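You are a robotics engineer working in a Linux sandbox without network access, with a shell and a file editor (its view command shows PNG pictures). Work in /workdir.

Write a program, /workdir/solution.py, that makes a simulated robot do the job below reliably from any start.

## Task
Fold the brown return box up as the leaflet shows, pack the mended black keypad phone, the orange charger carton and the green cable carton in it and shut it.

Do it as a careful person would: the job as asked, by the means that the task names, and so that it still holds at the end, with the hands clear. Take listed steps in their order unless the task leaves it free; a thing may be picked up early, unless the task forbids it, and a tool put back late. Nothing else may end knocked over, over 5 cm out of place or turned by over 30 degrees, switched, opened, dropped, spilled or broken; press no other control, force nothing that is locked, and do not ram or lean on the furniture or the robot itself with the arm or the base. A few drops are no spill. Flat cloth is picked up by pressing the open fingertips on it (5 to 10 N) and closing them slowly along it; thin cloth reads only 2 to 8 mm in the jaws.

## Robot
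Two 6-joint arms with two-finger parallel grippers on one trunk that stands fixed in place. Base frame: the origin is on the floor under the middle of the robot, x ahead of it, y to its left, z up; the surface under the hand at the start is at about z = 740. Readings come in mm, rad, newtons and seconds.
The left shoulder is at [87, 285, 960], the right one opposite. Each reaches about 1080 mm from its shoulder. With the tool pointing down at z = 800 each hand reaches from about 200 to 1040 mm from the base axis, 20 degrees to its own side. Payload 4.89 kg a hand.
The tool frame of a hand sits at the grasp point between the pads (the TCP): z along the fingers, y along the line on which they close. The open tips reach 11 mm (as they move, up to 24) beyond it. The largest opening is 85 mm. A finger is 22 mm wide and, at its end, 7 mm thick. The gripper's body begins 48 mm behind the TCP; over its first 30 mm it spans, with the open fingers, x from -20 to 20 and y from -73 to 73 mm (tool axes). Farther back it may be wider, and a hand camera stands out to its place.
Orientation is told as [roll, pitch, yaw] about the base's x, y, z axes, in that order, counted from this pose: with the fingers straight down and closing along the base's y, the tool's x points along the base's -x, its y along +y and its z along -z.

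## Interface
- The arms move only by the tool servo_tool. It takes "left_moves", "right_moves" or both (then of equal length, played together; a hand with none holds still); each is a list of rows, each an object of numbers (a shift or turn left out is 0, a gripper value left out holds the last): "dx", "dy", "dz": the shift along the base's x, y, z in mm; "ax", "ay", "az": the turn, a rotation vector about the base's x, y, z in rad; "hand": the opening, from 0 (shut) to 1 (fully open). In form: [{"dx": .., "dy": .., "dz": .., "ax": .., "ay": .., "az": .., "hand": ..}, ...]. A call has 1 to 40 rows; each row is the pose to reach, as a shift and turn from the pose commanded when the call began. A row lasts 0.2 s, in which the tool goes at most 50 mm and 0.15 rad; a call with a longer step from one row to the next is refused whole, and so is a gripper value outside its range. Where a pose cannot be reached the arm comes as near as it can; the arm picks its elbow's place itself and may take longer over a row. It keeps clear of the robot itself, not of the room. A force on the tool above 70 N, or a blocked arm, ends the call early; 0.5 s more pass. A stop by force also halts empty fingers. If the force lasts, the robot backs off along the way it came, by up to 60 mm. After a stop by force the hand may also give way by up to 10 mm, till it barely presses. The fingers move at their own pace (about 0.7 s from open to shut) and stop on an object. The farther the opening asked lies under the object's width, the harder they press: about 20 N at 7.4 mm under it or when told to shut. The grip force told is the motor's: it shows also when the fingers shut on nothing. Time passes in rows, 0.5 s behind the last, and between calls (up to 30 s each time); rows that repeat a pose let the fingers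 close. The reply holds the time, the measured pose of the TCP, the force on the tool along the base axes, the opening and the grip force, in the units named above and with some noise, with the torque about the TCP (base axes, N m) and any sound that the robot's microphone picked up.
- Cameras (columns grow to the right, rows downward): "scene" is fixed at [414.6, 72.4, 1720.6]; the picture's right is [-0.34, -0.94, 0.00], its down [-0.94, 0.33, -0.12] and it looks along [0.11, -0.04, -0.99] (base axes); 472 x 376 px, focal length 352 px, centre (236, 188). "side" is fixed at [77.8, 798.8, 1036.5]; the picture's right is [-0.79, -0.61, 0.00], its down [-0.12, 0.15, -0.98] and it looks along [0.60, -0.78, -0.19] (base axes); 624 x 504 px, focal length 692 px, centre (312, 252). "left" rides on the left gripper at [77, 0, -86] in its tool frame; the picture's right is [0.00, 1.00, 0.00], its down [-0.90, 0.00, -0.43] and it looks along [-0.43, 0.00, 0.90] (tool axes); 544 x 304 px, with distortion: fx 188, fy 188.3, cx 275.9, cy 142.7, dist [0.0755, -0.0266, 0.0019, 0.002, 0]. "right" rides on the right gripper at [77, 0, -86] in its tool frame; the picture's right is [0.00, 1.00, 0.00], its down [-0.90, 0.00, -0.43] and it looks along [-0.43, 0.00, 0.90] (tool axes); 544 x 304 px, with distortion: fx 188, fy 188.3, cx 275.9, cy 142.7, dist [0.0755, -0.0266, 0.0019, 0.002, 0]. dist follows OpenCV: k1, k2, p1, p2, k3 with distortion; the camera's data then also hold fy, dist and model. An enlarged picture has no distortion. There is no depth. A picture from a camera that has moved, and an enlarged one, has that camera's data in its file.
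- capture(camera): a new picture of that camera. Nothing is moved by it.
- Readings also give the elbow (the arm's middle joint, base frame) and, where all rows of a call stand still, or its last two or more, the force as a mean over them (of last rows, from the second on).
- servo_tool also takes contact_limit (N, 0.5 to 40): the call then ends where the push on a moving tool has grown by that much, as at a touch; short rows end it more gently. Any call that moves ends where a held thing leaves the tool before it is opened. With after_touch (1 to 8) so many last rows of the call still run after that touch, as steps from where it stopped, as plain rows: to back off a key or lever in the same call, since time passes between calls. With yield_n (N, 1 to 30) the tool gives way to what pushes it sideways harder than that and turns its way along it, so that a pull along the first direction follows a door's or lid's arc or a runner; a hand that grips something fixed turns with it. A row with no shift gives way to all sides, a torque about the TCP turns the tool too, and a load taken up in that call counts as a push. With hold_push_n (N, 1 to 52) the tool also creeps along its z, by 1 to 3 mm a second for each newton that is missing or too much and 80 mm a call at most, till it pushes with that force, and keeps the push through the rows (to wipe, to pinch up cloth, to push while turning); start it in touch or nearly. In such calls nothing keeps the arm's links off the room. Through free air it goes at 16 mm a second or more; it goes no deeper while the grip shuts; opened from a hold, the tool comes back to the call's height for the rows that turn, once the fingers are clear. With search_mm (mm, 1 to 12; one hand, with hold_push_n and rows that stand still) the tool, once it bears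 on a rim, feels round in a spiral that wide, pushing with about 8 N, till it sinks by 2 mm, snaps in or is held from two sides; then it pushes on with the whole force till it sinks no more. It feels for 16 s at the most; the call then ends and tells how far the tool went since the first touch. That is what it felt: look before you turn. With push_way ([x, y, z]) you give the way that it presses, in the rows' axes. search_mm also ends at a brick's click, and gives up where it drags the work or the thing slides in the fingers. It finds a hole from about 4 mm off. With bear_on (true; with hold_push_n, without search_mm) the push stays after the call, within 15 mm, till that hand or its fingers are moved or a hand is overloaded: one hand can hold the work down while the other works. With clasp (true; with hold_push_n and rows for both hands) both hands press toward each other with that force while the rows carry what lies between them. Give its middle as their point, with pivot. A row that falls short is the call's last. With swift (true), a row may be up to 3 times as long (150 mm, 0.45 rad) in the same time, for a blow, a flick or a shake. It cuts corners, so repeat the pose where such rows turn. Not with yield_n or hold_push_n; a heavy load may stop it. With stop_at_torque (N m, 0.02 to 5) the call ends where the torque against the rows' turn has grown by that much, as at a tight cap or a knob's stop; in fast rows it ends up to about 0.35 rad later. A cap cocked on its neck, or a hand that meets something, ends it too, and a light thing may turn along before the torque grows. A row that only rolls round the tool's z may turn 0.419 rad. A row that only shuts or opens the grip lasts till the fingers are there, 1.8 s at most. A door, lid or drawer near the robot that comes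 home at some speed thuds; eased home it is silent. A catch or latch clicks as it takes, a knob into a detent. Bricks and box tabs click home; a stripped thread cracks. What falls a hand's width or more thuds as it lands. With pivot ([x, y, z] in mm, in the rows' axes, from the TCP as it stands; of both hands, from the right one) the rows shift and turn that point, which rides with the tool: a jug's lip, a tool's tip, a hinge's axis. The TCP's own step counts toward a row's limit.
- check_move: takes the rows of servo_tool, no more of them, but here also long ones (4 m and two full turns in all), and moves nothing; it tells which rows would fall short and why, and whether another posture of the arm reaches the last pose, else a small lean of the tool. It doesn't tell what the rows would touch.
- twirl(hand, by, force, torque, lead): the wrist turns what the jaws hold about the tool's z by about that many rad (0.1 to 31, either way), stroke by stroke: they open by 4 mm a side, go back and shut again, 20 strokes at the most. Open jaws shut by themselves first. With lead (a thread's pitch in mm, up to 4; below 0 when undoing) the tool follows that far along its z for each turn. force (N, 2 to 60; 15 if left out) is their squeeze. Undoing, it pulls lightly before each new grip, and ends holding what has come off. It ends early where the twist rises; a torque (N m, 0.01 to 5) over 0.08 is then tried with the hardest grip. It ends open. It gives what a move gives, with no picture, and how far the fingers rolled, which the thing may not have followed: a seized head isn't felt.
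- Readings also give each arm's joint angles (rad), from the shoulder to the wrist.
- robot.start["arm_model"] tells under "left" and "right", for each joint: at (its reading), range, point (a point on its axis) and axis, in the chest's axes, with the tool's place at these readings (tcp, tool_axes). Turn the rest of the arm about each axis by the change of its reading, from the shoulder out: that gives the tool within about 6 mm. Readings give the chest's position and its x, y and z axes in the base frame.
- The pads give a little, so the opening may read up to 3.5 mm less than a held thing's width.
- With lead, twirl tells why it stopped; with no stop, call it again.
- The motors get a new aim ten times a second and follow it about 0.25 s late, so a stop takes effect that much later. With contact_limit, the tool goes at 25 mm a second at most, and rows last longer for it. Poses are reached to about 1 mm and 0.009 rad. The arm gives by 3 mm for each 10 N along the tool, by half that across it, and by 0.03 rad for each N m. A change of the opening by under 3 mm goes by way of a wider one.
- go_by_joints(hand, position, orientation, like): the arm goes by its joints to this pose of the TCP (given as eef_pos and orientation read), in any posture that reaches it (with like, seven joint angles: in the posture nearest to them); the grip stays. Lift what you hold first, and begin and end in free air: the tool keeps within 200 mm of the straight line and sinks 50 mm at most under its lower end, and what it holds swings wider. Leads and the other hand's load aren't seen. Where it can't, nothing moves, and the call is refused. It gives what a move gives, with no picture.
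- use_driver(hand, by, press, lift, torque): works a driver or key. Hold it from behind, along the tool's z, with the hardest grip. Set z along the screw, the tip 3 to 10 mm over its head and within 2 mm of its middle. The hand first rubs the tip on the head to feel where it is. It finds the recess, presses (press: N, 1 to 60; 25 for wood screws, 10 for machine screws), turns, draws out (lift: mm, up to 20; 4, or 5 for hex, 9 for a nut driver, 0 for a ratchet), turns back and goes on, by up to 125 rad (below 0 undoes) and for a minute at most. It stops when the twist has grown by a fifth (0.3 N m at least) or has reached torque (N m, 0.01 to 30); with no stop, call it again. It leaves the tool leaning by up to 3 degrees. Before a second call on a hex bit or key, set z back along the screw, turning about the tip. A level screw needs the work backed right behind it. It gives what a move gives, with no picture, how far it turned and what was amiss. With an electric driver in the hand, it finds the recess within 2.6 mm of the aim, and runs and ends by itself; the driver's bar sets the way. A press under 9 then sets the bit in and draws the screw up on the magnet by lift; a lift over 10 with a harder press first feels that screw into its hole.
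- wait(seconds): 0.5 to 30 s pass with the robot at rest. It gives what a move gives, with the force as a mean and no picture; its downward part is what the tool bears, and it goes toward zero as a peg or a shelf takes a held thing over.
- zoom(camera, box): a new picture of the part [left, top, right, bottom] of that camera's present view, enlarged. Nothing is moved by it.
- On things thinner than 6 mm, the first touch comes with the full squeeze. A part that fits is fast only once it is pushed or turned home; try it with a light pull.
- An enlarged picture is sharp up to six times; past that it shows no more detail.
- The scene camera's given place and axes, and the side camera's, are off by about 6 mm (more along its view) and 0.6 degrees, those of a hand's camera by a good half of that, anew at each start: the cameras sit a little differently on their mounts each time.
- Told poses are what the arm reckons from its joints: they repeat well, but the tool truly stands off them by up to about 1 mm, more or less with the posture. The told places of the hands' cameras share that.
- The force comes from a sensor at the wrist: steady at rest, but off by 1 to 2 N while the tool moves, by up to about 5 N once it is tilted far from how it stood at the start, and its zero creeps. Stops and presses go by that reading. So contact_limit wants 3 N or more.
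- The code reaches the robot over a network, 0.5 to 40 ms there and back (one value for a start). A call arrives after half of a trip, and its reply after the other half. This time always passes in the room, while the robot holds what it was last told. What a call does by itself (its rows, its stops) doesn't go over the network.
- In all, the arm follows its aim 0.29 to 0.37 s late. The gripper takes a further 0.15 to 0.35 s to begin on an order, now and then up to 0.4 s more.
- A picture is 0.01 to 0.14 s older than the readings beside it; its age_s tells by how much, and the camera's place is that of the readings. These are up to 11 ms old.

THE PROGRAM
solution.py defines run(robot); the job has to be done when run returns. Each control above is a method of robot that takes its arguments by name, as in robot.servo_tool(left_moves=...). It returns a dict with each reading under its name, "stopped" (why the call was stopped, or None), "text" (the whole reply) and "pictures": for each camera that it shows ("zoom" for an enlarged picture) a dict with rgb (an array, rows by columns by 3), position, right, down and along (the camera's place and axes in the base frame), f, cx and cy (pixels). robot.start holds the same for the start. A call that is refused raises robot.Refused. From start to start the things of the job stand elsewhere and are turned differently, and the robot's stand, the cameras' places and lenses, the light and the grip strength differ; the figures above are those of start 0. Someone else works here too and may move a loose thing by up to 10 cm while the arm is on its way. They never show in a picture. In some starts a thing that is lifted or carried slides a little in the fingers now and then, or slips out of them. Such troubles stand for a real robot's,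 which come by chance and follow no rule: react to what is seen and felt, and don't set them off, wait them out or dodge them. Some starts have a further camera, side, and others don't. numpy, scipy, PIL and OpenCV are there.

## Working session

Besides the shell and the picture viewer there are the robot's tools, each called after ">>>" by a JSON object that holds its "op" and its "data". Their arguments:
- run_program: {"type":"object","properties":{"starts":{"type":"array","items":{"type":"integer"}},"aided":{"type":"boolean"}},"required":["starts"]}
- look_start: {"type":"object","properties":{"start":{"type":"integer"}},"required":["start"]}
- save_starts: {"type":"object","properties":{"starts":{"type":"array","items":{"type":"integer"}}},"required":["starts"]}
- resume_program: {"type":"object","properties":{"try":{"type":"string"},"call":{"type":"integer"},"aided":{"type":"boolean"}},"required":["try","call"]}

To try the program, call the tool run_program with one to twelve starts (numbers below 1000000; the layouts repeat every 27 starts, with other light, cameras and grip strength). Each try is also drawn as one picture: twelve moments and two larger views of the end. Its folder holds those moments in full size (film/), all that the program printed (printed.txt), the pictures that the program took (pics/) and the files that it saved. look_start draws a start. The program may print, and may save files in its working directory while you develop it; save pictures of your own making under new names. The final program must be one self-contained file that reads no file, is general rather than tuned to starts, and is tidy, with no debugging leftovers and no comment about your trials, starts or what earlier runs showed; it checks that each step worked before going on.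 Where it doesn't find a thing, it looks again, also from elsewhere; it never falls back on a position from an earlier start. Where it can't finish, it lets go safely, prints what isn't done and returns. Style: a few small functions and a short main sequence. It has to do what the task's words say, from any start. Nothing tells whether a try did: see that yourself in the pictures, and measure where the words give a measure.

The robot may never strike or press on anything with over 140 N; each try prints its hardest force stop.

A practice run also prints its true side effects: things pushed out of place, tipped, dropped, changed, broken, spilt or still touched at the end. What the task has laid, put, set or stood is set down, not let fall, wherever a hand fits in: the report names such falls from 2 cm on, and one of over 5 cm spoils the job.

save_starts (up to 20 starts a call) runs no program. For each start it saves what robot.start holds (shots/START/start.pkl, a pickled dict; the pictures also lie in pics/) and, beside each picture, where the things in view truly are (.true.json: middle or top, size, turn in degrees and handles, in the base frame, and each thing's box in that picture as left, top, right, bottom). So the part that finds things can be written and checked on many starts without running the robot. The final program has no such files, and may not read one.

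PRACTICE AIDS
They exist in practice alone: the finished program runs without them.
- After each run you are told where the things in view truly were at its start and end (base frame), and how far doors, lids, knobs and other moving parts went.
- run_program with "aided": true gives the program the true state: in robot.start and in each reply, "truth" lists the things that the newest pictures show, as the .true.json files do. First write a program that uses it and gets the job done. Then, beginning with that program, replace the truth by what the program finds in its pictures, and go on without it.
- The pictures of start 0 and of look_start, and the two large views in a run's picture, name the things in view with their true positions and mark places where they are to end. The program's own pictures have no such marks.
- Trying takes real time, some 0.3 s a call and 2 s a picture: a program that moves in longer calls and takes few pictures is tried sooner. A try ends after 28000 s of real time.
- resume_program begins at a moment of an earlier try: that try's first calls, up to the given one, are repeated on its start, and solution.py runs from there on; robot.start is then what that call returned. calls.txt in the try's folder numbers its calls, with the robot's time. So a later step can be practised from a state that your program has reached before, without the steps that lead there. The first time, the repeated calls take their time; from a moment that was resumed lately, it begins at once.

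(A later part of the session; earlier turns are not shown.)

>>> {"op": "run_program", "data": {"starts": [38,56,30,44,72,51,87,106,28,40,62,100]}}

```text
start 38: the program ran to its end; ended at 522 s after 312 calls; force stops 0; side effects: none; picture: runs/066_start38/film.png
truly, at the start (base frame, mm): brown return box middle [549.0, -36.0, 741.0], turned -113.0 degrees; mended black keypad phone middle [421.0, -226.0, 748.0], turned -98.0 degrees; brown return box inside top [550.0, -37.0, 743.0], turned -113.0 degrees; orange charger carton middle [609.0, -284.0, 752.0], turned 24.0 degrees; green cable carton middle [704.0, -289.0, 749.0], turned 130.0 degrees; brown return box left side middle [595.0, 74.0, 741.0], turned to 0.0 degrees (shut 90.0, open 0.0); brown return box left back ear middle [673.0, 41.0, 741.0], turned to 0.0 degrees (shut 90.0, open 0.0); brown return box left front ear middle [515.0, 108.0, 741.0], turned to -0.0 degrees (shut 90.0, open 0.0); brown return box left lid wing middle [746.0, -1.0, 741.0], turned to 0.0 degrees (shut 90.0, open 0.0); brown return box back wall middle [627.0, -69.0, 741.0], turned to -0.0 degrees (shut 90.0, open 0.0); green bench cloth middle [674.0, -526.0, 765.0], its own corners [[594.0, -511.0, 755.0], [591.0, -586.0, 745.0], [638.0, -569.0, 767.0], [699.0, -416.0, 741.0]], 22% lying open; yellow polishing cloth middle [453.0, -522.0, 760.0], its own corners [[527.0, -471.0, 741.0], [510.0, -564.0, 743.0], [388.0, -598.0, 741.0], [474.0, -459.0, 750.0]], 24% lying open; brown return box lid middle [701.0, -100.0, 741.0], turned to -0.0 degrees (shut 90.0, open 0.0); brown return box front wall middle [470.0, -3.0, 741.0], turned to -0.0 degrees (shut 90.0, open 0.0); box folding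 leaflet middle [919.0, -24.0, 873.0], turned -93.0 degrees; brown return box wall top middle [445.0, 7.0, 741.0], turned to -0.0 degrees (shut 90.0, open 0.0)
truly, at the end (base frame, mm): brown return box middle [454.0, 30.0, 741.0], turned -88.0 degrees; mended black keypad phone middle [477.0, 62.0, 751.0], turned 2.0 degrees; brown return box inside top [455.0, 30.0, 743.0], turned -88.0 degrees; orange charger carton middle [456.0, -21.0, 755.0], turned 94.0 degrees; green cable carton middle [428.0, 55.0, 752.0], turned -178.0 degrees; brown return box left lid wing middle [455.0, 122.0, 772.0], turned to 91.4 degrees (shut 90.0, open 0.0); brown return box right lid wing middle [461.0, -61.0, 772.0], turned to 91.1 degrees (shut 90.0, open 0.0); brown return box right side middle [457.0, -66.0, 765.0], turned to 90.4 degrees (shut 90.0, open 0.0); brown return box left side middle [450.0, 126.0, 765.0], turned to 90.4 degrees (shut 90.0, open 0.0); brown return box lid middle [461.0, 30.0, 789.0], turned to 91.7 degrees (shut 90.0, open 0.0); brown return box left back ear middle [510.0, 102.0, 765.0], turned to 89.4 degrees (shut 90.0, open 0.0); brown return box right front ear middle [398.0, -39.0, 765.0], turned to 89.6 degrees (shut 90.0, open 0.0); brown return box right back ear middle [515.0, -38.0, 765.0], turned to 89.4 degrees (shut 90.0, open 0.0); brown return box left front ear middle [393.0, 95.0, 765.0], turned to 89.6 degrees (shut 90.0, open 0.0); brown return box wall top middle [395.0, 28.0, 789.0], turned to 87.7 degrees (shut 90.0, open 0.0); brown return box lid flap middle [404.0, 28.0, 771.0], turned to 87.7 degrees (shut 90.0, open 0.0)
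truly, parts that move: brown return box left side turns from 90 (shut) to 0 (open) degrees: 0 at the start, 0 to 159.1 on the way, 90.4 at the end; brown return box left back ear turns from 90 (shut) to 0 (open) degrees: 0 at the start, -72.8 to 169.9 on the way, 89.4 at the end; brown return box left front ear turns from 90 (shut) to 0 (open) degrees: -0 at the start, -72.8 to 162.8 on the way, 89.6 at the end; brown return box left lid wing turns from 90 (shut) to 0 (open) degrees: 0 at the start, 0 to 160.1 on the way, 91.4 at the end; brown return box back wall turns from 90 (shut) to 0 (open) degrees: -0 at the start, -0.3 to 90.5 on the way, 87.2 at the end; brown return box lid turns from 90 (shut) to 0 (open) degrees: -0 at the start, -0.1 to 91.7 on the way, 91.7 at the end; brown return box front wall turns from 90 (shut) to 0 (open) degrees: -0 at the start, -0 to 90.6 on the way, 89.4 at the end; brown return box wall top turns from 90 (shut) to 0 (open) degrees: -0 at the start, -0 to 98.5 on the way, 87.7 at the end
trouble: the phone wasn't gripped
the box is folded, packed and shut

start 56: the program ran to its end; ended at 500 s after 308 calls; force stops 0; side effects: none; picture: runs/066_start56/film.png
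truly, at the start (base frame, mm): brown return box middle [371.0, 53.0, 741.0], turned -69.0 degrees; mended black keypad phone middle [296.0, -238.0, 748.0], turned 96.0 degrees; brown return box inside top [372.0, 54.0, 743.0], turned -69.0 degrees; orange charger carton middle [500.0, -204.0, 752.0], turned -134.0 degrees; green cable carton middle [547.0, -108.0, 749.0], turned 3.0 degrees; green bench cloth middle [574.0, -476.0, 765.0], its own corners [[494.0, -461.0, 755.0], [492.0, -536.0, 745.0], [538.0, -518.0, 767.0], [599.0, -366.0, 741.0]], 22% lying open; brown return box lid middle [525.0, 113.0, 741.0], turned to -0.0 degrees (shut 90.0, open 0.0); brown return box left lid wing middle [487.0, 216.0, 741.0], turned to 0.0 degrees (shut 90.0, open 0.0); brown return box lid flap middle [595.0, 141.0, 741.0], turned to 0.0 degrees (shut 90.0, open 0.0); brown return box back wall middle [450.0, 84.0, 741.0], turned to -0.0 degrees (shut 90.0, open 0.0); brown return box left back ear middle [406.0, 196.0, 741.0], turned to 0.0 degrees (shut 90.0, open 0.0); yellow polishing cloth middle [353.0, -472.0, 760.0], its own corners [[428.0, -421.0, 741.0], [410.0, -513.0, 743.0], [288.0, -547.0, 741.0], [375.0, -409.0, 750.0]], 24% lying open; brown return box right lid wing middle [567.0, 13.0, 741.0], turned to 0.0 degrees (shut 90.0, open 0.0); brown return box right back ear middle [493.0, -28.0, 741.0], turned to 0.0 degrees (shut 90.0, open 0.0); brown return box left side middle [327.0, 165.0, 741.0], turned to 0.0 degrees (shut 90.0, open 0.0); small white spray middle [518.0, -655.0, 798.0], turned -90.0 degrees
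truly, at the end (base frame, mm): brown return box middle [431.0, 85.0, 741.0], turned -88.0 degrees; mended black keypad phone middle [455.0, 117.0, 751.0], turned -178.0 degrees; brown return box inside top [433.0, 85.0, 743.0], turned -88.0 degrees; orange charger carton middle [436.0, 34.0, 755.0], turned -88.0 degrees; green cable carton middle [407.0, 109.0, 752.0], turned 2.0 degrees; brown return box left lid wing middle [433.0, 177.0, 772.0], turned to 89.5 degrees (shut 90.0, open 0.0); brown return box right lid wing middle [439.0, -7.0, 772.0], turned to 90.2 degrees (shut 90.0, open 0.0); brown return box right side middle [435.0, -12.0, 765.0], turned to 90.2 degrees (shut 90.0, open 0.0); brown return box left side middle [428.0, 181.0, 765.0], turned to 90.1 degrees (shut 90.0, open 0.0); brown return box lid middle [439.0, 85.0, 789.0], turned to 92.2 degrees (shut 90.0, open 0.0); brown return box left back ear middle [487.0, 157.0, 765.0], turned to 89.4 degrees (shut 90.0, open 0.0); brown return box right front ear middle [375.0, 16.0, 765.0], turned to 89.6 degrees (shut 90.0, open 0.0); brown return box left front ear middle [371.0, 150.0, 765.0], turned to 89.6 degrees (shut 90.0, open 0.0); brown return box right back ear middle [492.0, 17.0, 765.0], turned to 89.4 degrees (shut 90.0, open 0.0); brown return box wall top middle [373.0, 83.0, 789.0], turned to 87.9 degrees (shut 90.0, open 0.0); brown return box lid flap middle [381.0, 83.0, 770.0], turned to 87.3 degrees (shut 90.0, open 0.0)
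truly, parts that move: brown return box lid turns from 90 (shut) to 0 (open) degrees: -0 at the start, -0.2 to 92.2 on the way, 92.2 at the end; brown return box left lid wing turns from 90 (shut) to 0 (open) degrees: 0 at the start, -0.2 to 157.7 on the way, 89.5 at the end; brown return box lid flap turns from 90 (shut) to 0 (open) degrees: 0 at the start, 0 to 116.4 on the way, 87.3 at the end; brown return box back wall turns from 90 (shut) to 0 (open) degrees: -0 at the start, -0.2 to 90.5 on the way, 87.2 at the end; brown return box left back ear turns from 90 (shut) to 0 (open) degrees: 0 at the start, -71.4 to 171.6 on the way, 89.4 at the end; brown return box right lid wing turns from 90 (shut) to 0 (open) degrees: 0 at the start, 0 to 158.8 on the way, 90.2 at the end; brown return box right back ear turns from 90 (shut) to 0 (open) degrees: 0 at the start, -72 to 169.5 on the way, 89.4 at the end; brown return box left side turns from 90 (shut) to 0 (open) degrees: 0 at the start, -0.1 to 158.7 on the way, 90.1 at the end
the box is folded, packed and shut

start 30: the program ran to its end; ended at 533 s after 324 calls; force stops 0; side effects: none; picture: runs/066_start30/film.png
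truly, at the start (base frame, mm): brown return box middle [645.0, 106.0, 741.0], turned 85.0 degrees; mended black keypad phone middle [521.0, -132.0, 748.0], turned 93.0 degrees; brown return box inside top [643.0, 106.0, 743.0], turned 85.0 degrees; orange charger carton middle [641.0, -161.0, 752.0], turned 127.0 degrees; green cable carton middle [779.0, -156.0, 749.0], turned -4.0 degrees; green bench cloth middle [674.0, -426.0, 765.0], its own corners [[594.0, -411.0, 755.0], [591.0, -486.0, 745.0], [638.0, -469.0, 767.0], [699.0, -316.0, 741.0]], 22% lying open; brown return box back wall middle [560.0, 113.0, 741.0], turned to -0.0 degrees (shut 90.0, open 0.0); brown return box lid middle [480.0, 120.0, 741.0], turned to -0.0 degrees (shut 90.0, open 0.0); yellow polishing cloth middle [453.0, -422.0, 760.0], its own corners [[527.0, -371.0, 741.0], [510.0, -464.0, 743.0], [388.0, -498.0, 741.0], [474.0, -359.0, 750.0]], 24% lying open; brown return box right back ear middle [571.0, 233.0, 741.0], turned to 0.0 degrees (shut 90.0, open 0.0); brown return box right lid wing middle [487.0, 229.0, 741.0], turned to 0.0 degrees (shut 90.0, open 0.0); brown return box right side middle [655.0, 226.0, 741.0], turned to 0.0 degrees (shut 90.0, open 0.0); brown return box lid flap middle [405.0, 126.0, 741.0], turned to 0.0 degrees (shut 90.0, open 0.0); brown return box left side middle [635.0, -14.0, 741.0], turned to 0.0 degrees (shut 90.0, open 0.0); brown return box left lid wing middle [468.0, 11.0, 741.0], turned to 0.0 degrees (shut 90.0, open 0.0); brown return box left back ear middle [551.0, -6.0, 741.0], turned to 0.0 degrees (shut 90.0, open 0.0)
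truly, at the end (base frame, mm): brown return box middle [456.0, 133.0, 741.0], turned -88.0 degrees; mended black keypad phone middle [481.0, 163.0, 751.0], turned -177.0 degrees; brown return box inside top [458.0, 133.0, 743.0], turned -88.0 degrees; orange charger carton middle [461.0, 82.0, 755.0], turned 93.0 degrees; green cable carton middle [432.0, 157.0, 752.0], turned 1.0 degrees; brown return box left lid wing middle [457.0, 224.0, 772.0], turned to 91.4 degrees (shut 90.0, open 0.0); brown return box right lid wing middle [464.0, 41.0, 772.0], turned to 90.8 degrees (shut 90.0, open 0.0); brown return box left side middle [452.0, 229.0, 765.0], turned to 89.9 degrees (shut 90.0, open 0.0); brown return box right side middle [460.0, 36.0, 765.0], turned to 90.0 degrees (shut 90.0, open 0.0); brown return box lid middle [463.0, 133.0, 789.0], turned to 92.4 degrees (shut 90.0, open 0.0); brown return box left back ear middle [512.0, 205.0, 765.0], turned to 89.4 degrees (shut 90.0, open 0.0); brown return box right front ear middle [400.0, 63.0, 765.0], turned to 89.6 degrees (shut 90.0, open 0.0); brown return box right back ear middle [517.0, 65.0, 765.0], turned to 89.4 degrees (shut 90.0, open 0.0); brown return box left front ear middle [395.0, 198.0, 765.0], turned to 89.6 degrees (shut 90.0, open 0.0); brown return box wall top middle [398.0, 130.0, 789.0], turned to 87.4 degrees (shut 90.0, open 0.0); brown return box lid flap middle [406.0, 131.0, 770.0], turned to 87.1 degrees (shut 90.0, open 0.0)
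truly, parts that move: brown return box back wall turns from 90 (shut) to 0 (open) degrees: -0 at the start, -0.2 to 90.6 on the way, 87.3 at the end; brown return box lid turns from 90 (shut) to 0 (open) degrees: -0 at the start, -0.1 to 92.4 on the way, 92.4 at the end; brown return box right back ear turns from 90 (shut) to 0 (open) degrees: 0 at the start, -70.4 to 172 on the way, 89.4 at the end; brown return box right lid wing turns from 90 (shut) to 0 (open) degrees: 0 at the start, 0 to 160 on the way, 90.8 at the end; brown return box right side turns from 90 (shut) to 0 (open) degrees: 0 at the start, 0 to 158.3 on the way, 90 at the end; brown return box lid flap turns from 90 (shut) to 0 (open) degrees: 0 at the start, 0 to 117.3 on the way, 87.1 at the end; brown return box left side turns from 90 (shut) to 0 (open) degrees: 0 at the start, 0 to 159.1 on the way, 89.9 at the end; brown return box left lid wing turns from 90 (shut) to 0 (open) degrees: 0 at the start, 0 to 161.1 on the way, 91.4 at the end
trouble: the phone wasn't gripped
the box is folded, packed and shut

start 44: the program ran to its end; ended at 116 s after 71 calls; force stops 0; side effects: none; picture: runs/066_start44/film.png
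truly, at the start (base frame, mm): brown return box middle [559.0, 204.0, 741.0], turned 116.0 degrees; mended black keypad phone middle [458.0, -139.0, 748.0], turned -157.0 degrees; brown return box inside top [558.0, 203.0, 743.0], turned 116.0 degrees; orange charger carton middle [546.0, -104.0, 752.0], turned 174.0 degrees; green cable carton middle [667.0, -9.0, 749.0], turned 17.0 degrees; brown return box right front ear middle [586.0, 350.0, 741.0], turned to -0.0 degrees (shut 90.0, open 0.0); brown return box right side middle [507.0, 312.0, 741.0], turned to 0.0 degrees (shut 90.0, open 0.0); brown return box wall top middle [660.0, 253.0, 741.0], turned to -0.0 degrees (shut 90.0, open 0.0); brown return box inner wall middle [684.0, 264.0, 741.0], turned to 0.0 degrees (shut 90.0, open 0.0); brown return box front wall middle [636.0, 241.0, 741.0], turned to -0.0 degrees (shut 90.0, open 0.0); brown return box right back ear middle [431.0, 275.0, 741.0], turned to 0.0 degrees (shut 90.0, open 0.0); brown return box left lid wing middle [456.0, 32.0, 741.0], turned to 0.0 degrees (shut 90.0, open 0.0); brown return box left back ear middle [535.0, 59.0, 741.0], turned to 0.0 degrees (shut 90.0, open 0.0); teal port panel middle [657.0, 637.0, 760.0], turned -90.0 degrees; yellow polishing cloth middle [453.0, -372.0, 760.0], its own corners [[527.0, -321.0, 741.0], [510.0, -414.0, 743.0], [388.0, -448.0, 741.0], [474.0, -309.0, 750.0]], 24% lying open; brown return box back wall middle [483.0, 167.0, 741.0], turned to -0.0 degrees (shut 90.0, open 0.0)
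truly, at the end (base frame, mm): brown return box middle [546.0, 230.0, 742.0], turned 170.0 degrees; mended black keypad phone middle [458.0, -139.0, 748.0], turned -157.0 degrees; brown return box inside top [546.0, 229.0, 743.0], turned 170.0 degrees; orange charger carton middle [546.0, -104.0, 752.0], turned 174.0 degrees; green cable carton middle [700.0, -51.0, 749.0], turned -45.0 degrees; brown return box front wall middle [561.0, 314.0, 742.0], turned to -0.0 degrees (shut 90.0, open 0.0); brown return box wall top middle [566.0, 341.0, 742.0], turned to 0.2 degrees (shut 90.0, open 0.0); brown return box lid middle [517.0, 68.0, 741.0], turned to 0.0 degrees (shut 90.0, open 0.0); brown return box left lid wing middle [624.0, 46.0, 742.0], turned to 0.1 degrees (shut 90.0, open 0.0); brown return box inner wall middle [570.0, 367.0, 742.0], turned to 0.0 degrees (shut 90.0, open 0.0); brown return box back wall middle [531.0, 147.0, 742.0], turned to 0.0 degrees (shut 90.0, open 0.0); brown return box left back ear middle [650.0, 126.0, 742.0], turned to 0.1 degrees (shut 90.0, open 0.0); brown return box lid flap middle [504.0, -7.0, 742.0], turned to 0.1 degrees (shut 90.0, open 0.0); brown return box left front ear middle [680.0, 296.0, 742.0], turned to 0.0 degrees (shut 90.0, open 0.0); brown return box left side middle [665.0, 209.0, 742.0], turned to 0.0 degrees (shut 90.0, open 0.0); brown return box right front ear middle [443.0, 338.0, 742.0], turned to 0.1 degrees (shut 90.0, open 0.0)
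truly, parts that move: brown return box right front ear turns from 90 (shut) to 0 (open) degrees: -0 at the start, -0 to 0.1 on the way, 0.1 at the end; brown return box right side turns from 90 (shut) to 0 (open) degrees: 0 at the start, 0 to 0 on the way, 0 at the end; brown return box wall top turns from 90 (shut) to 0 (open) degrees: -0 at the start, -0 to 0.2 on the way, 0.2 at the end; brown return box inner wall turns from 90 (shut) to 0 (open) degrees: 0 at the start, 0 to 0 on the way, 0 at the end; brown return box front wall turns from 90 (shut) to 0 (open) degrees: -0 at the start, -0 to -0 on the way, -0 at the end; brown return box right back ear turns from 90 (shut) to 0 (open) degrees: 0 at the start, 0 to 0.1 on the way, 0.1 at the end; brown return box left lid wing turns from 90 (shut) to 0 (open) degrees: 0 at the start, 0 to 0.1 on the way, 0.1 at the end; brown return box left back ear turns from 90 (shut) to 0 (open) degrees: 0 at the start, 0 to 0.1 on the way, 0.1 at the end
the box isn't to be seen; not done: fold the right side, fold the left side, fold the left ears, fold the right ears, fold the front wall, set the tray straight, lift the lid's flap, fold the back wall, fold the left wing, fold the right wing, fold the lid's flap, pack the phone, pack the charger carton, pack the cable carton, shut the lid

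start 72: the program ran to its end; ended at 486 s after 303 calls; force stops 0; side effects: none; picture: runs/066_start72/film.png
truly, at the start (base frame, mm): brown return box middle [528.0, 149.0, 741.0], turned -81.0 degrees; mended black keypad phone middle [488.0, -155.0, 748.0], turned -39.0 degrees; brown return box inside top [530.0, 149.0, 743.0], turned -81.0 degrees; orange charger carton middle [597.0, -165.0, 752.0], turned -169.0 degrees; green cable carton middle [708.0, -124.0, 749.0], turned -70.0 degrees; brown return box left lid wing middle [677.0, 283.0, 741.0], turned to 0.0 degrees (shut 90.0, open 0.0); brown return box left back ear middle [593.0, 280.0, 741.0], turned to 0.0 degrees (shut 90.0, open 0.0); brown return box lid middle [691.0, 174.0, 741.0], turned to -0.0 degrees (shut 90.0, open 0.0); brown return box left side middle [509.0, 268.0, 741.0], turned to 0.0 degrees (shut 90.0, open 0.0); brown return box lid flap middle [766.0, 186.0, 741.0], turned to 0.0 degrees (shut 90.0, open 0.0); brown return box back wall middle [612.0, 162.0, 741.0], turned to -0.0 degrees (shut 90.0, open 0.0); green bench cloth middle [724.0, -376.0, 765.0], its own corners [[644.0, -361.0, 755.0], [641.0, -436.0, 745.0], [688.0, -419.0, 767.0], [749.0, -266.0, 741.0]], 22% lying open; teal port panel middle [707.0, 637.0, 760.0], turned -90.0 degrees; brown return box left front ear middle [423.0, 254.0, 741.0], turned to -0.0 degrees (shut 90.0, open 0.0); yellow polishing cloth middle [503.0, -372.0, 760.0], its own corners [[577.0, -321.0, 741.0], [560.0, -414.0, 743.0], [438.0, -448.0, 741.0], [524.0, -309.0, 750.0]], 24% lying open; brown return box right lid wing middle [711.0, 67.0, 741.0], turned to 0.0 degrees (shut 90.0, open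 0.0)
truly, at the end (base frame, mm): brown return box middle [507.0, 183.0, 741.0], turned -88.0 degrees; mended black keypad phone middle [531.0, 214.0, 751.0], turned 2.0 degrees; brown return box inside top [509.0, 183.0, 743.0], turned -88.0 degrees; orange charger carton middle [510.0, 132.0, 755.0], turned -88.0 degrees; green cable carton middle [481.0, 207.0, 752.0], turned 2.0 degrees; brown return box left lid wing middle [509.0, 274.0, 771.0], turned to 91.8 degrees (shut 90.0, open 0.0); brown return box right lid wing middle [514.0, 91.0, 771.0], turned to 90.6 degrees (shut 90.0, open 0.0); brown return box left side middle [504.0, 279.0, 765.0], turned to 90.4 degrees (shut 90.0, open 0.0); brown return box right side middle [510.0, 87.0, 765.0], turned to 90.3 degrees (shut 90.0, open 0.0); brown return box lid middle [514.0, 183.0, 788.0], turned to 93.2 degrees (shut 90.0, open 0.0); brown return box left back ear middle [563.0, 255.0, 765.0], turned to 89.4 degrees (shut 90.0, open 0.0); brown return box right front ear middle [451.0, 114.0, 765.0], turned to 89.6 degrees (shut 90.0, open 0.0); brown return box right back ear middle [568.0, 115.0, 765.0], turned to 89.4 degrees (shut 90.0, open 0.0); brown return box left front ear middle [447.0, 248.0, 765.0], turned to 89.6 degrees (shut 90.0, open 0.0); brown return box wall top middle [448.0, 181.0, 789.0], turned to 87.8 degrees (shut 90.0, open 0.0); brown return box lid flap middle [457.0, 181.0, 768.0], turned to 86.4 degrees (shut 90.0, open 0.0)
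truly, parts that move: brown return box left lid wing turns from 90 (shut) to 0 (open) degrees: 0 at the start, 0 to 161.9 on the way, 91.8 at the end; brown return box left back ear turns from 90 (shut) to 0 (open) degrees: 0 at the start, -73.4 to 171.5 on the way, 89.4 at the end; brown return box lid turns from 90 (shut) to 0 (open) degrees: -0 at the start, -0.2 to 93.2 on the way, 93.2 at the end; brown return box left side turns from 90 (shut) to 0 (open) degrees: 0 at the start, 0 to 159.3 on the way, 90.4 at the end; brown return box lid flap turns from 90 (shut) to 0 (open) degrees: 0 at the start, 0 to 119.5 on the way, 86.4 at the end; brown return box back wall turns from 90 (shut) to 0 (open) degrees: -0 at the start, -0.2 to 90.6 on the way, 87.3 at the end; brown return box left front ear turns from 90 (shut) to 0 (open) degrees: -0 at the start, -73.4 to 163.2 on the way, 89.6 at the end; brown return box right lid wing turns from 90 (shut) to 0 (open) degrees: 0 at the start, 0 to 159.9 on the way, 90.6 at the end
trouble: stopped in row 8 (right hand): the held thing left the tool; the commanded pose is now the measured one
the box is folded, packed and shut

start 51: the program ran to its end; ended at 471 s after 285 calls; force stops 0; side effects: none; picture: runs/066_start51/film.png
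truly, at the start (base frame, mm): brown return box middle [524.0, 33.0, 741.0], turned -95.0 degrees; mended black keypad phone middle [507.0, -213.0, 748.0], turned -139.0 degrees; brown return box inside top [525.0, 33.0, 743.0], turned -95.0 degrees; orange charger carton middle [645.0, -195.0, 752.0], turned 56.0 degrees; green cable carton middle [776.0, -201.0, 749.0], turned -100.0 degrees; brown return box left side middle [535.0, 153.0, 741.0], turned to 0.0 degrees (shut 90.0, open 0.0); brown return box left back ear middle [619.0, 145.0, 741.0], turned to 0.0 degrees (shut 90.0, open 0.0); brown return box left front ear middle [448.0, 161.0, 741.0], turned to -0.0 degrees (shut 90.0, open 0.0); brown return box back wall middle [609.0, 26.0, 741.0], turned to -0.0 degrees (shut 90.0, open 0.0); brown return box front wall middle [439.0, 41.0, 741.0], turned to -0.0 degrees (shut 90.0, open 0.0); brown return box left lid wing middle [701.0, 127.0, 741.0], turned to 0.0 degrees (shut 90.0, open 0.0); brown return box wall top middle [412.0, 44.0, 741.0], turned to -0.0 degrees (shut 90.0, open 0.0); brown return box lid middle [688.0, 18.0, 741.0], turned to -0.0 degrees (shut 90.0, open 0.0); brown return box inner wall middle [386.0, 46.0, 741.0], turned to -0.0 degrees (shut 90.0, open 0.0); yellow polishing cloth middle [503.0, -472.0, 760.0], its own corners [[577.0, -421.0, 741.0], [560.0, -514.0, 743.0], [438.0, -548.0, 741.0], [524.0, -409.0, 750.0]], 24% lying open; brown return box right side middle [513.0, -86.0, 741.0], turned to 0.0 degrees (shut 90.0, open 0.0)
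truly, at the end (base frame, mm): brown return box middle [507.0, 85.0, 741.0], turned -88.0 degrees; mended black keypad phone middle [530.0, 118.0, 751.0], turned 2.0 degrees; brown return box inside top [508.0, 85.0, 743.0], turned -88.0 degrees; orange charger carton middle [509.0, 36.0, 755.0], turned 92.0 degrees; green cable carton middle [480.0, 110.0, 752.0], turned -178.0 degrees; brown return box right lid wing middle [514.0, -6.0, 771.0], turned to 92.3 degrees (shut 90.0, open 0.0); brown return box left lid wing middle [508.0, 176.0, 771.0], turned to 91.8 degrees (shut 90.0, open 0.0); brown return box right side middle [510.0, -12.0, 765.0], turned to 90.4 degrees (shut 90.0, open 0.0); brown return box left side middle [503.0, 181.0, 765.0], turned to 90.4 degrees (shut 90.0, open 0.0); brown return box lid middle [514.0, 85.0, 789.0], turned to 92.6 degrees (shut 90.0, open 0.0); brown return box right front ear middle [451.0, 15.0, 765.0], turned to 89.6 degrees (shut 90.0, open 0.0); brown return box left back ear middle [562.0, 157.0, 765.0], turned to 89.4 degrees (shut 90.0, open 0.0); brown return box right back ear middle [568.0, 17.0, 765.0], turned to 89.4 degrees (shut 90.0, open 0.0); brown return box left front ear middle [446.0, 150.0, 765.0], turned to 89.6 degrees (shut 90.0, open 0.0); brown return box wall top middle [448.0, 83.0, 789.0], turned to 87.9 degrees (shut 90.0, open 0.0); brown return box lid flap middle [456.0, 83.0, 770.0], turned to 87.0 degrees (shut 90.0, open 0.0)
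truly, parts that move: brown return box left side turns from 90 (shut) to 0 (open) degrees: 0 at the start, 0 to 159 on the way, 90.4 at the end; brown return box left back ear turns from 90 (shut) to 0 (open) degrees: 0 at the start, -72.4 to 170.8 on the way, 89.4 at the end; brown return box left front ear turns from 90 (shut) to 0 (open) degrees: -0 at the start, -72.5 to 164.2 on the way, 89.6 at the end; brown return box back wall turns from 90 (shut) to 0 (open) degrees: -0 at the start, -0.2 to 90.5 on the way, 87.3 at the end; brown return box front wall turns from 90 (shut) to 0 (open) degrees: -0 at the start, -0 to 90.6 on the way, 89.4 at the end; brown return box left lid wing turns from 90 (shut) to 0 (open) degrees: 0 at the start, 0 to 161.7 on the way, 91.8 at the end; brown return box wall top turns from 90 (shut) to 0 (open) degrees: -0 at the start, -0 to 98.5 on the way, 87.9 at the end; brown return box lid turns from 90 (shut) to 0 (open) degrees: -0 at the start, -0.2 to 92.6 on the way, 92.6 at the end
the box is folded, packed and shut

start 87: the program ran to its end; ended at 493 s after 300 calls; force stops 0; side effects: none; picture: runs/066_start87/film.png
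truly, at the start (base frame, mm): brown return box middle [397.0, 142.0, 741.0], turned -82.0 degrees; mended black keypad phone middle [396.0, -107.0, 748.0], turned 57.0 degrees; brown return box inside top [399.0, 143.0, 743.0], turned -82.0 degrees; orange charger carton middle [502.0, -75.0, 752.0], turned 88.0 degrees; green cable carton middle [602.0, -83.0, 749.0], turned 54.0 degrees; brown return box left lid wing middle [547.0, 275.0, 741.0], turned to 0.0 degrees (shut 90.0, open 0.0); brown return box right back ear middle [498.0, 36.0, 741.0], turned to 0.0 degrees (shut 90.0, open 0.0); brown return box left back ear middle [463.0, 273.0, 741.0], turned to 0.0 degrees (shut 90.0, open 0.0); brown return box right lid wing middle [579.0, 59.0, 741.0], turned to 0.0 degrees (shut 90.0, open 0.0); brown return box right side middle [414.0, 23.0, 741.0], turned to 0.0 degrees (shut 90.0, open 0.0); brown return box lid flap middle [635.0, 177.0, 741.0], turned to 0.0 degrees (shut 90.0, open 0.0); brown return box lid middle [561.0, 166.0, 741.0], turned to -0.0 degrees (shut 90.0, open 0.0); green bench cloth middle [624.0, -376.0, 765.0], its own corners [[544.0, -361.0, 755.0], [541.0, -436.0, 745.0], [588.0, -419.0, 767.0], [649.0, -266.0, 741.0]], 22% lying open; brown return box back wall middle [481.0, 155.0, 741.0], turned to -0.0 degrees (shut 90.0, open 0.0); brown return box left side middle [380.0, 261.0, 741.0], turned to 0.0 degrees (shut 90.0, open 0.0); yellow polishing cloth middle [403.0, -372.0, 760.0], its own corners [[477.0, -321.0, 741.0], [460.0, -414.0, 743.0], [338.0, -448.0, 741.0], [424.0, -309.0, 750.0]], 24% lying open
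truly, at the end (base frame, mm): brown return box middle [428.0, 182.0, 741.0], turned -88.0 degrees; mended black keypad phone middle [452.0, 215.0, 751.0], turned -179.0 degrees; brown return box inside top [429.0, 182.0, 743.0], turned -88.0 degrees; orange charger carton middle [433.0, 133.0, 755.0], turned 93.0 degrees; green cable carton middle [404.0, 207.0, 752.0], turned 1.0 degrees; brown return box left lid wing middle [429.0, 274.0, 771.0], turned to 92.2 degrees (shut 90.0, open 0.0); brown return box right lid wing middle [435.0, 91.0, 771.0], turned to 91.2 degrees (shut 90.0, open 0.0); brown return box left side middle [424.0, 278.0, 765.0], turned to 90.4 degrees (shut 90.0, open 0.0); brown return box right side middle [431.0, 86.0, 765.0], turned to 90.4 degrees (shut 90.0, open 0.0); brown return box lid middle [435.0, 182.0, 789.0], turned to 92.6 degrees (shut 90.0, open 0.0); brown return box left back ear middle [484.0, 254.0, 765.0], turned to 89.4 degrees (shut 90.0, open 0.0); brown return box right back ear middle [488.0, 114.0, 765.0], turned to 89.4 degrees (shut 90.0, open 0.0); brown return box right front ear middle [371.0, 113.0, 765.0], turned to 89.6 degrees (shut 90.0, open 0.0); brown return box left front ear middle [367.0, 247.0, 765.0], turned to 89.6 degrees (shut 90.0, open 0.0); brown return box wall top middle [369.0, 180.0, 789.0], turned to 87.3 degrees (shut 90.0, open 0.0); brown return box lid flap middle [377.0, 180.0, 769.0], turned to 86.9 degrees (shut 90.0, open 0.0)
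truly, parts that move: brown return box left lid wing turns from 90 (shut) to 0 (open) degrees: 0 at the start, 0 to 162.3 on the way, 92.2 at the end; brown return box right back ear turns from 90 (shut) to 0 (open) degrees: 0 at the start, -71.8 to 170.9 on the way, 89.4 at the end; brown return box left back ear turns from 90 (shut) to 0 (open) degrees: 0 at the start, -74.3 to 169.9 on the way, 89.4 at the end; brown return box right lid wing turns from 90 (shut) to 0 (open) degrees: 0 at the start, 0 to 160.5 on the way, 91.2 at the end; brown return box right side turns from 90 (shut) to 0 (open) degrees: 0 at the start, 0 to 158.8 on the way, 90.4 at the end; brown return box lid flap turns from 90 (shut) to 0 (open) degrees: 0 at the start, 0 to 120 on the way, 86.9 at the end; brown return box lid turns from 90 (shut) to 0 (open) degrees: -0 at the start, -0.2 to 92.6 on the way, 92.6 at the end; brown return box back wall turns from 90 (shut) to 0 (open) degrees: -0 at the start, -0.1 to 90.5 on the way, 87.3 at the end
trouble: stopped in row 8 (right hand): the held thing left the tool; the commanded pose is now the measured one
the box is folded, packed and shut

start 106: the program ran to its end; ended at 489 s after 307 calls; force stops 0; side effects: none; picture: runs/066_start106/film.png
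truly, at the start (base frame, mm): brown return box middle [484.0, 116.0, 741.0], turned -27.0 degrees; mended black keypad phone middle [332.0, -65.0, 748.0], turned 16.0 degrees; brown return box inside top [484.0, 117.0, 743.0], turned -27.0 degrees; orange charger carton middle [630.0, -115.0, 752.0], turned 162.0 degrees; green cable carton middle [653.0, -10.0, 749.0], turned -53.0 degrees; brown return box lid flap middle [595.0, 329.0, 741.0], turned to 0.0 degrees (shut 90.0, open 0.0); brown return box right lid wing middle [658.0, 214.0, 741.0], turned to 0.0 degrees (shut 90.0, open 0.0); brown return box lid middle [560.0, 262.0, 741.0], turned to 0.0 degrees (shut 90.0, open 0.0); brown return box right back ear middle [629.0, 136.0, 741.0], turned to 0.0 degrees (shut 90.0, open 0.0); brown return box back wall middle [523.0, 191.0, 741.0], turned to -0.0 degrees (shut 90.0, open 0.0); brown return box left lid wing middle [464.0, 315.0, 741.0], turned to 0.0 degrees (shut 90.0, open 0.0); green bench cloth middle [574.0, -376.0, 765.0], its own corners [[494.0, -361.0, 755.0], [491.0, -436.0, 745.0], [538.0, -419.0, 767.0], [599.0, -266.0, 741.0]], 22% lying open; box folding leaflet middle [846.0, 61.0, 873.0], turned -91.0 degrees; brown return box right front ear middle [550.0, -17.0, 741.0], turned to -0.0 degrees (shut 90.0, open 0.0); brown return box right side middle [590.0, 60.0, 741.0], turned to 0.0 degrees (shut 90.0, open 0.0); brown return box left back ear middle [416.0, 246.0, 741.0], turned to 0.0 degrees (shut 90.0, open 0.0)
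truly, at the end (base frame, mm): brown return box middle [428.0, 182.0, 741.0], turned -87.0 degrees; mended black keypad phone middle [451.0, 213.0, 751.0], turned -178.0 degrees; brown return box inside top [429.0, 182.0, 743.0], turned -87.0 degrees; orange charger carton middle [432.0, 131.0, 755.0], turned 94.0 degrees; green cable carton middle [401.0, 205.0, 752.0], turned 2.0 degrees; brown return box left lid wing middle [428.0, 274.0, 772.0], turned to 91.2 degrees (shut 90.0, open 0.0); brown return box right lid wing middle [436.0, 91.0, 772.0], turned to 90.3 degrees (shut 90.0, open 0.0); brown return box right side middle [432.0, 86.0, 765.0], turned to 90.4 degrees (shut 90.0, open 0.0); brown return box left side middle [423.0, 278.0, 765.0], turned to 90.4 degrees (shut 90.0, open 0.0); brown return box lid middle [435.0, 183.0, 789.0], turned to 92.3 degrees (shut 90.0, open 0.0); brown return box left back ear middle [483.0, 255.0, 765.0], turned to 89.4 degrees (shut 90.0, open 0.0); brown return box right front ear middle [373.0, 112.0, 765.0], turned to 89.6 degrees (shut 90.0, open 0.0); brown return box right back ear middle [489.0, 115.0, 765.0], turned to 89.4 degrees (shut 90.0, open 0.0); brown return box left front ear middle [366.0, 246.0, 765.0], turned to 89.6 degrees (shut 90.0, open 0.0); brown return box wall top middle [369.0, 179.0, 789.0], turned to 87.4 degrees (shut 90.0, open 0.0); brown return box lid flap middle [378.0, 180.0, 770.0], turned to 87.2 degrees (shut 90.0, open 0.0)
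truly, parts that move: brown return box lid flap turns from 90 (shut) to 0 (open) degrees: 0 at the start, 0 to 116.2 on the way, 87.2 at the end; brown return box right lid wing turns from 90 (shut) to 0 (open) degrees: 0 at the start, 0 to 161 on the way, 90.3 at the end; brown return box lid turns from 90 (shut) to 0 (open) degrees: 0 at the start, -0.1 to 92.3 on the way, 92.3 at the end; brown return box right back ear turns from 90 (shut) to 0 (open) degrees: 0 at the start, -71.8 to 172 on the way, 89.4 at the end; brown return box back wall turns from 90 (shut) to 0 (open) degrees: -0 at the start, -0.1 to 90.5 on the way, 87.3 at the end; brown return box left lid wing turns from 90 (shut) to 0 (open) degrees: 0 at the start, 0 to 161.2 on the way, 91.2 at the end; brown return box right front ear turns from 90 (shut) to 0 (open) degrees: -0 at the start, -71.9 to 165 on the way, 89.6 at the end; brown return box right side turns from 90 (shut) to 0 (open) degrees: 0 at the start, -0.1 to 158.8 on the way, 90.4 at the end
the box is folded, packed and shut

start 28: the program ran to its end; ended at 515 s after 308 calls; force stops 0; side effects: none; picture: runs/066_start28/film.png
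truly, at the start (base frame, mm): brown return box middle [498.0, 211.0, 741.0], turned -64.0 degrees; mended black keypad phone middle [606.0, -167.0, 748.0], turned 38.0 degrees; brown return box inside top [499.0, 212.0, 743.0], turned -64.0 degrees; orange charger carton middle [654.0, -47.0, 752.0], turned 65.0 degrees; green cable carton middle [453.0, -16.0, 749.0], turned 1.0 degrees; brown return box left back ear middle [522.0, 356.0, 741.0], turned to 0.0 degrees (shut 90.0, open 0.0); brown return box left lid wing middle [602.0, 383.0, 741.0], turned to 0.0 degrees (shut 90.0, open 0.0); brown return box back wall middle [574.0, 248.0, 741.0], turned to -0.0 degrees (shut 90.0, open 0.0); brown return box left side middle [446.0, 320.0, 741.0], turned to 0.0 degrees (shut 90.0, open 0.0); brown return box lid middle [647.0, 283.0, 741.0], turned to 0.0 degrees (shut 90.0, open 0.0); brown return box right front ear middle [471.0, 65.0, 741.0], turned to -0.0 degrees (shut 90.0, open 0.0); brown return box lid flap middle [715.0, 316.0, 741.0], turned to 0.0 degrees (shut 90.0, open 0.0); brown return box right side middle [550.0, 103.0, 741.0], turned to 0.0 degrees (shut 90.0, open 0.0); yellow polishing cloth middle [453.0, -372.0, 760.0], its own corners [[527.0, -321.0, 741.0], [510.0, -414.0, 743.0], [388.0, -448.0, 741.0], [474.0, -309.0, 750.0]], 24% lying open; brown return box left front ear middle [367.0, 282.0, 741.0], turned to -0.0 degrees (shut 90.0, open 0.0); green bench cloth middle [674.0, -376.0, 765.0], its own corners [[594.0, -361.0, 755.0], [591.0, -436.0, 745.0], [638.0, -419.0, 767.0], [699.0, -266.0, 741.0]], 22% lying open
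truly, at the end (base frame, mm): brown return box middle [457.0, 184.0, 741.0], turned -88.0 degrees; mended black keypad phone middle [483.0, 214.0, 751.0], turned -179.0 degrees; brown return box inside top [459.0, 184.0, 743.0], turned -88.0 degrees; orange charger carton middle [462.0, 134.0, 755.0], turned 93.0 degrees; green cable carton middle [434.0, 210.0, 752.0], turned 2.0 degrees; brown return box left lid wing middle [458.0, 276.0, 771.0], turned to 91.5 degrees (shut 90.0, open 0.0); brown return box right lid wing middle [465.0, 93.0, 771.0], turned to 91.1 degrees (shut 90.0, open 0.0); brown return box left side middle [454.0, 281.0, 765.0], turned to 90.3 degrees (shut 90.0, open 0.0); brown return box right side middle [461.0, 88.0, 765.0], turned to 90.3 degrees (shut 90.0, open 0.0); brown return box lid middle [465.0, 185.0, 789.0], turned to 92.5 degrees (shut 90.0, open 0.0); brown return box left back ear middle [513.0, 256.0, 765.0], turned to 89.4 degrees (shut 90.0, open 0.0); brown return box right front ear middle [402.0, 115.0, 765.0], turned to 89.6 degrees (shut 90.0, open 0.0); brown return box left front ear middle [397.0, 249.0, 765.0], turned to 89.6 degrees (shut 90.0, open 0.0); brown return box right back ear middle [518.0, 117.0, 765.0], turned to 89.4 degrees (shut 90.0, open 0.0); brown return box wall top middle [399.0, 182.0, 789.0], turned to 86.9 degrees (shut 90.0, open 0.0); brown return box lid flap middle [407.0, 183.0, 770.0], turned to 87.0 degrees (shut 90.0, open 0.0)
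truly, parts that move: brown return box left back ear turns from 90 (shut) to 0 (open) degrees: 0 at the start, -71.9 to 171.1 on the way, 89.4 at the end; brown return box left lid wing turns from 90 (shut) to 0 (open) degrees: 0 at the start, 0 to 161.4 on the way, 91.5 at the end; brown return box back wall turns from 90 (shut) to 0 (open) degrees: -0 at the start, -0.1 to 90.6 on the way, 87.3 at the end; brown return box left side turns from 90 (shut) to 0 (open) degrees: 0 at the start, 0 to 158.8 on the way, 90.3 at the end; brown return box lid turns from 90 (shut) to 0 (open) degrees: 0 at the start, -0.2 to 92.5 on the way, 92.5 at the end; brown return box right front ear turns from 90 (shut) to 0 (open) degrees: -0 at the start, -71.9 to 158.4 on the way, 89.6 at the end; brown return box lid flap turns from 90 (shut) to 0 (open) degrees: 0 at the start, 0 to 118.7 on the way, 87 at the end; brown return box right side turns from 90 (shut) to 0 (open) degrees: 0 at the start, -0.1 to 158.8 on the way, 90.3 at the end
trouble: the fingers have no room at the cable carton
the box is folded, packed and shut

start 40: the program ran to its end; ended at 480 s after 310 calls; force stops 0; side effects: none; picture: runs/066_start40/film.png
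truly, at the start (base frame, mm): brown return box middle [536.0, 65.0, 741.0], turned -98.0 degrees; mended black keypad phone middle [438.0, -165.0, 748.0], turned 154.0 degrees; brown return box inside top [537.0, 65.0, 743.0], turned -98.0 degrees; orange charger carton middle [664.0, -211.0, 752.0], turned -15.0 degrees; green cable carton middle [552.0, -153.0, 749.0], turned -157.0 degrees; brown return box left side middle [553.0, 184.0, 741.0], turned to 0.0 degrees (shut 90.0, open 0.0); brown return box left back ear middle [637.0, 172.0, 741.0], turned to 0.0 degrees (shut 90.0, open 0.0); brown return box left front ear middle [466.0, 197.0, 741.0], turned to -0.0 degrees (shut 90.0, open 0.0); brown return box back wall middle [620.0, 53.0, 741.0], turned to -0.0 degrees (shut 90.0, open 0.0); green bench cloth middle [674.0, -476.0, 765.0], its own corners [[594.0, -461.0, 755.0], [592.0, -536.0, 745.0], [638.0, -518.0, 767.0], [699.0, -366.0, 741.0]], 22% lying open; brown return box left lid wing middle [718.0, 149.0, 741.0], turned to 0.0 degrees (shut 90.0, open 0.0); brown return box front wall middle [451.0, 78.0, 741.0], turned to -0.0 degrees (shut 90.0, open 0.0); brown return box lid middle [699.0, 42.0, 741.0], turned to -0.0 degrees (shut 90.0, open 0.0); brown return box wall top middle [425.0, 82.0, 741.0], turned to -0.0 degrees (shut 90.0, open 0.0); brown return box inner wall middle [398.0, 85.0, 741.0], turned to -0.0 degrees (shut 90.0, open 0.0); yellow polishing cloth middle [453.0, -472.0, 760.0], its own corners [[528.0, -421.0, 741.0], [510.0, -513.0, 743.0], [388.0, -547.0, 741.0], [475.0, -409.0, 750.0]], 24% lying open
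truly, at the end (base frame, mm): brown return box middle [457.0, 82.0, 741.0], turned -87.0 degrees; mended black keypad phone middle [481.0, 113.0, 751.0], turned -178.0 degrees; brown return box inside top [459.0, 82.0, 743.0], turned -87.0 degrees; orange charger carton middle [462.0, 31.0, 755.0], turned -86.0 degrees; green cable carton middle [433.0, 106.0, 752.0], turned -177.0 degrees; brown return box left lid wing middle [457.0, 174.0, 772.0], turned to 90.6 degrees (shut 90.0, open 0.0); brown return box right lid wing middle [466.0, -10.0, 772.0], turned to 91.6 degrees (shut 90.0, open 0.0); brown return box left side middle [453.0, 178.0, 765.0], turned to 90.4 degrees (shut 90.0, open 0.0); brown return box right side middle [462.0, -15.0, 765.0], turned to 90.3 degrees (shut 90.0, open 0.0); brown return box lid middle [465.0, 82.0, 789.0], turned to 92.4 degrees (shut 90.0, open 0.0); brown return box left back ear middle [512.0, 154.0, 765.0], turned to 89.4 degrees (shut 90.0, open 0.0); brown return box right front ear middle [402.0, 12.0, 765.0], turned to 89.6 degrees (shut 90.0, open 0.0); brown return box right back ear middle [519.0, 15.0, 765.0], turned to 89.4 degrees (shut 90.0, open 0.0); brown return box left front ear middle [396.0, 146.0, 765.0], turned to 89.6 degrees (shut 90.0, open 0.0); brown return box wall top middle [399.0, 79.0, 789.0], turned to 88.8 degrees (shut 90.0, open 0.0); brown return box lid flap middle [407.0, 79.0, 770.0], turned to 87.1 degrees (shut 90.0, open 0.0)
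truly, parts that move: brown return box left side turns from 90 (shut) to 0 (open) degrees: 0 at the start, 0 to 158.9 on the way, 90.4 at the end; brown return box left back ear turns from 90 (shut) to 0 (open) degrees: 0 at the start, -72 to 172 on the way, 89.4 at the end; brown return box left front ear turns from 90 (shut) to 0 (open) degrees: -0 at the start, -72 to 165.7 on the way, 89.6 at the end; brown return box back wall turns from 90 (shut) to 0 (open) degrees: -0 at the start, -0.1 to 90.6 on the way, 87.3 at the end; brown return box left lid wing turns from 90 (shut) to 0 (open) degrees: 0 at the start, 0 to 159.7 on the way, 90.6 at the end; brown return box front wall turns from 90 (shut) to 0 (open) degrees: -0 at the start, -0 to 90.6 on the way, 89.4 at the end; brown return box lid turns from 90 (shut) to 0 (open) degrees: -0 at the start, -0.2 to 92.4 on the way, 92.4 at the end; brown return box wall top turns from 90 (shut) to 0 (open) degrees: -0 at the start, -0 to 98.4 on the way, 88.8 at the end
trouble: the cable carton wasn't gripped
the box is folded, packed and shut

start 62: the program ran to its end; ended at 232 s after 143 calls; force stops 0; side effects: none; picture: runs/066_start62/film.png
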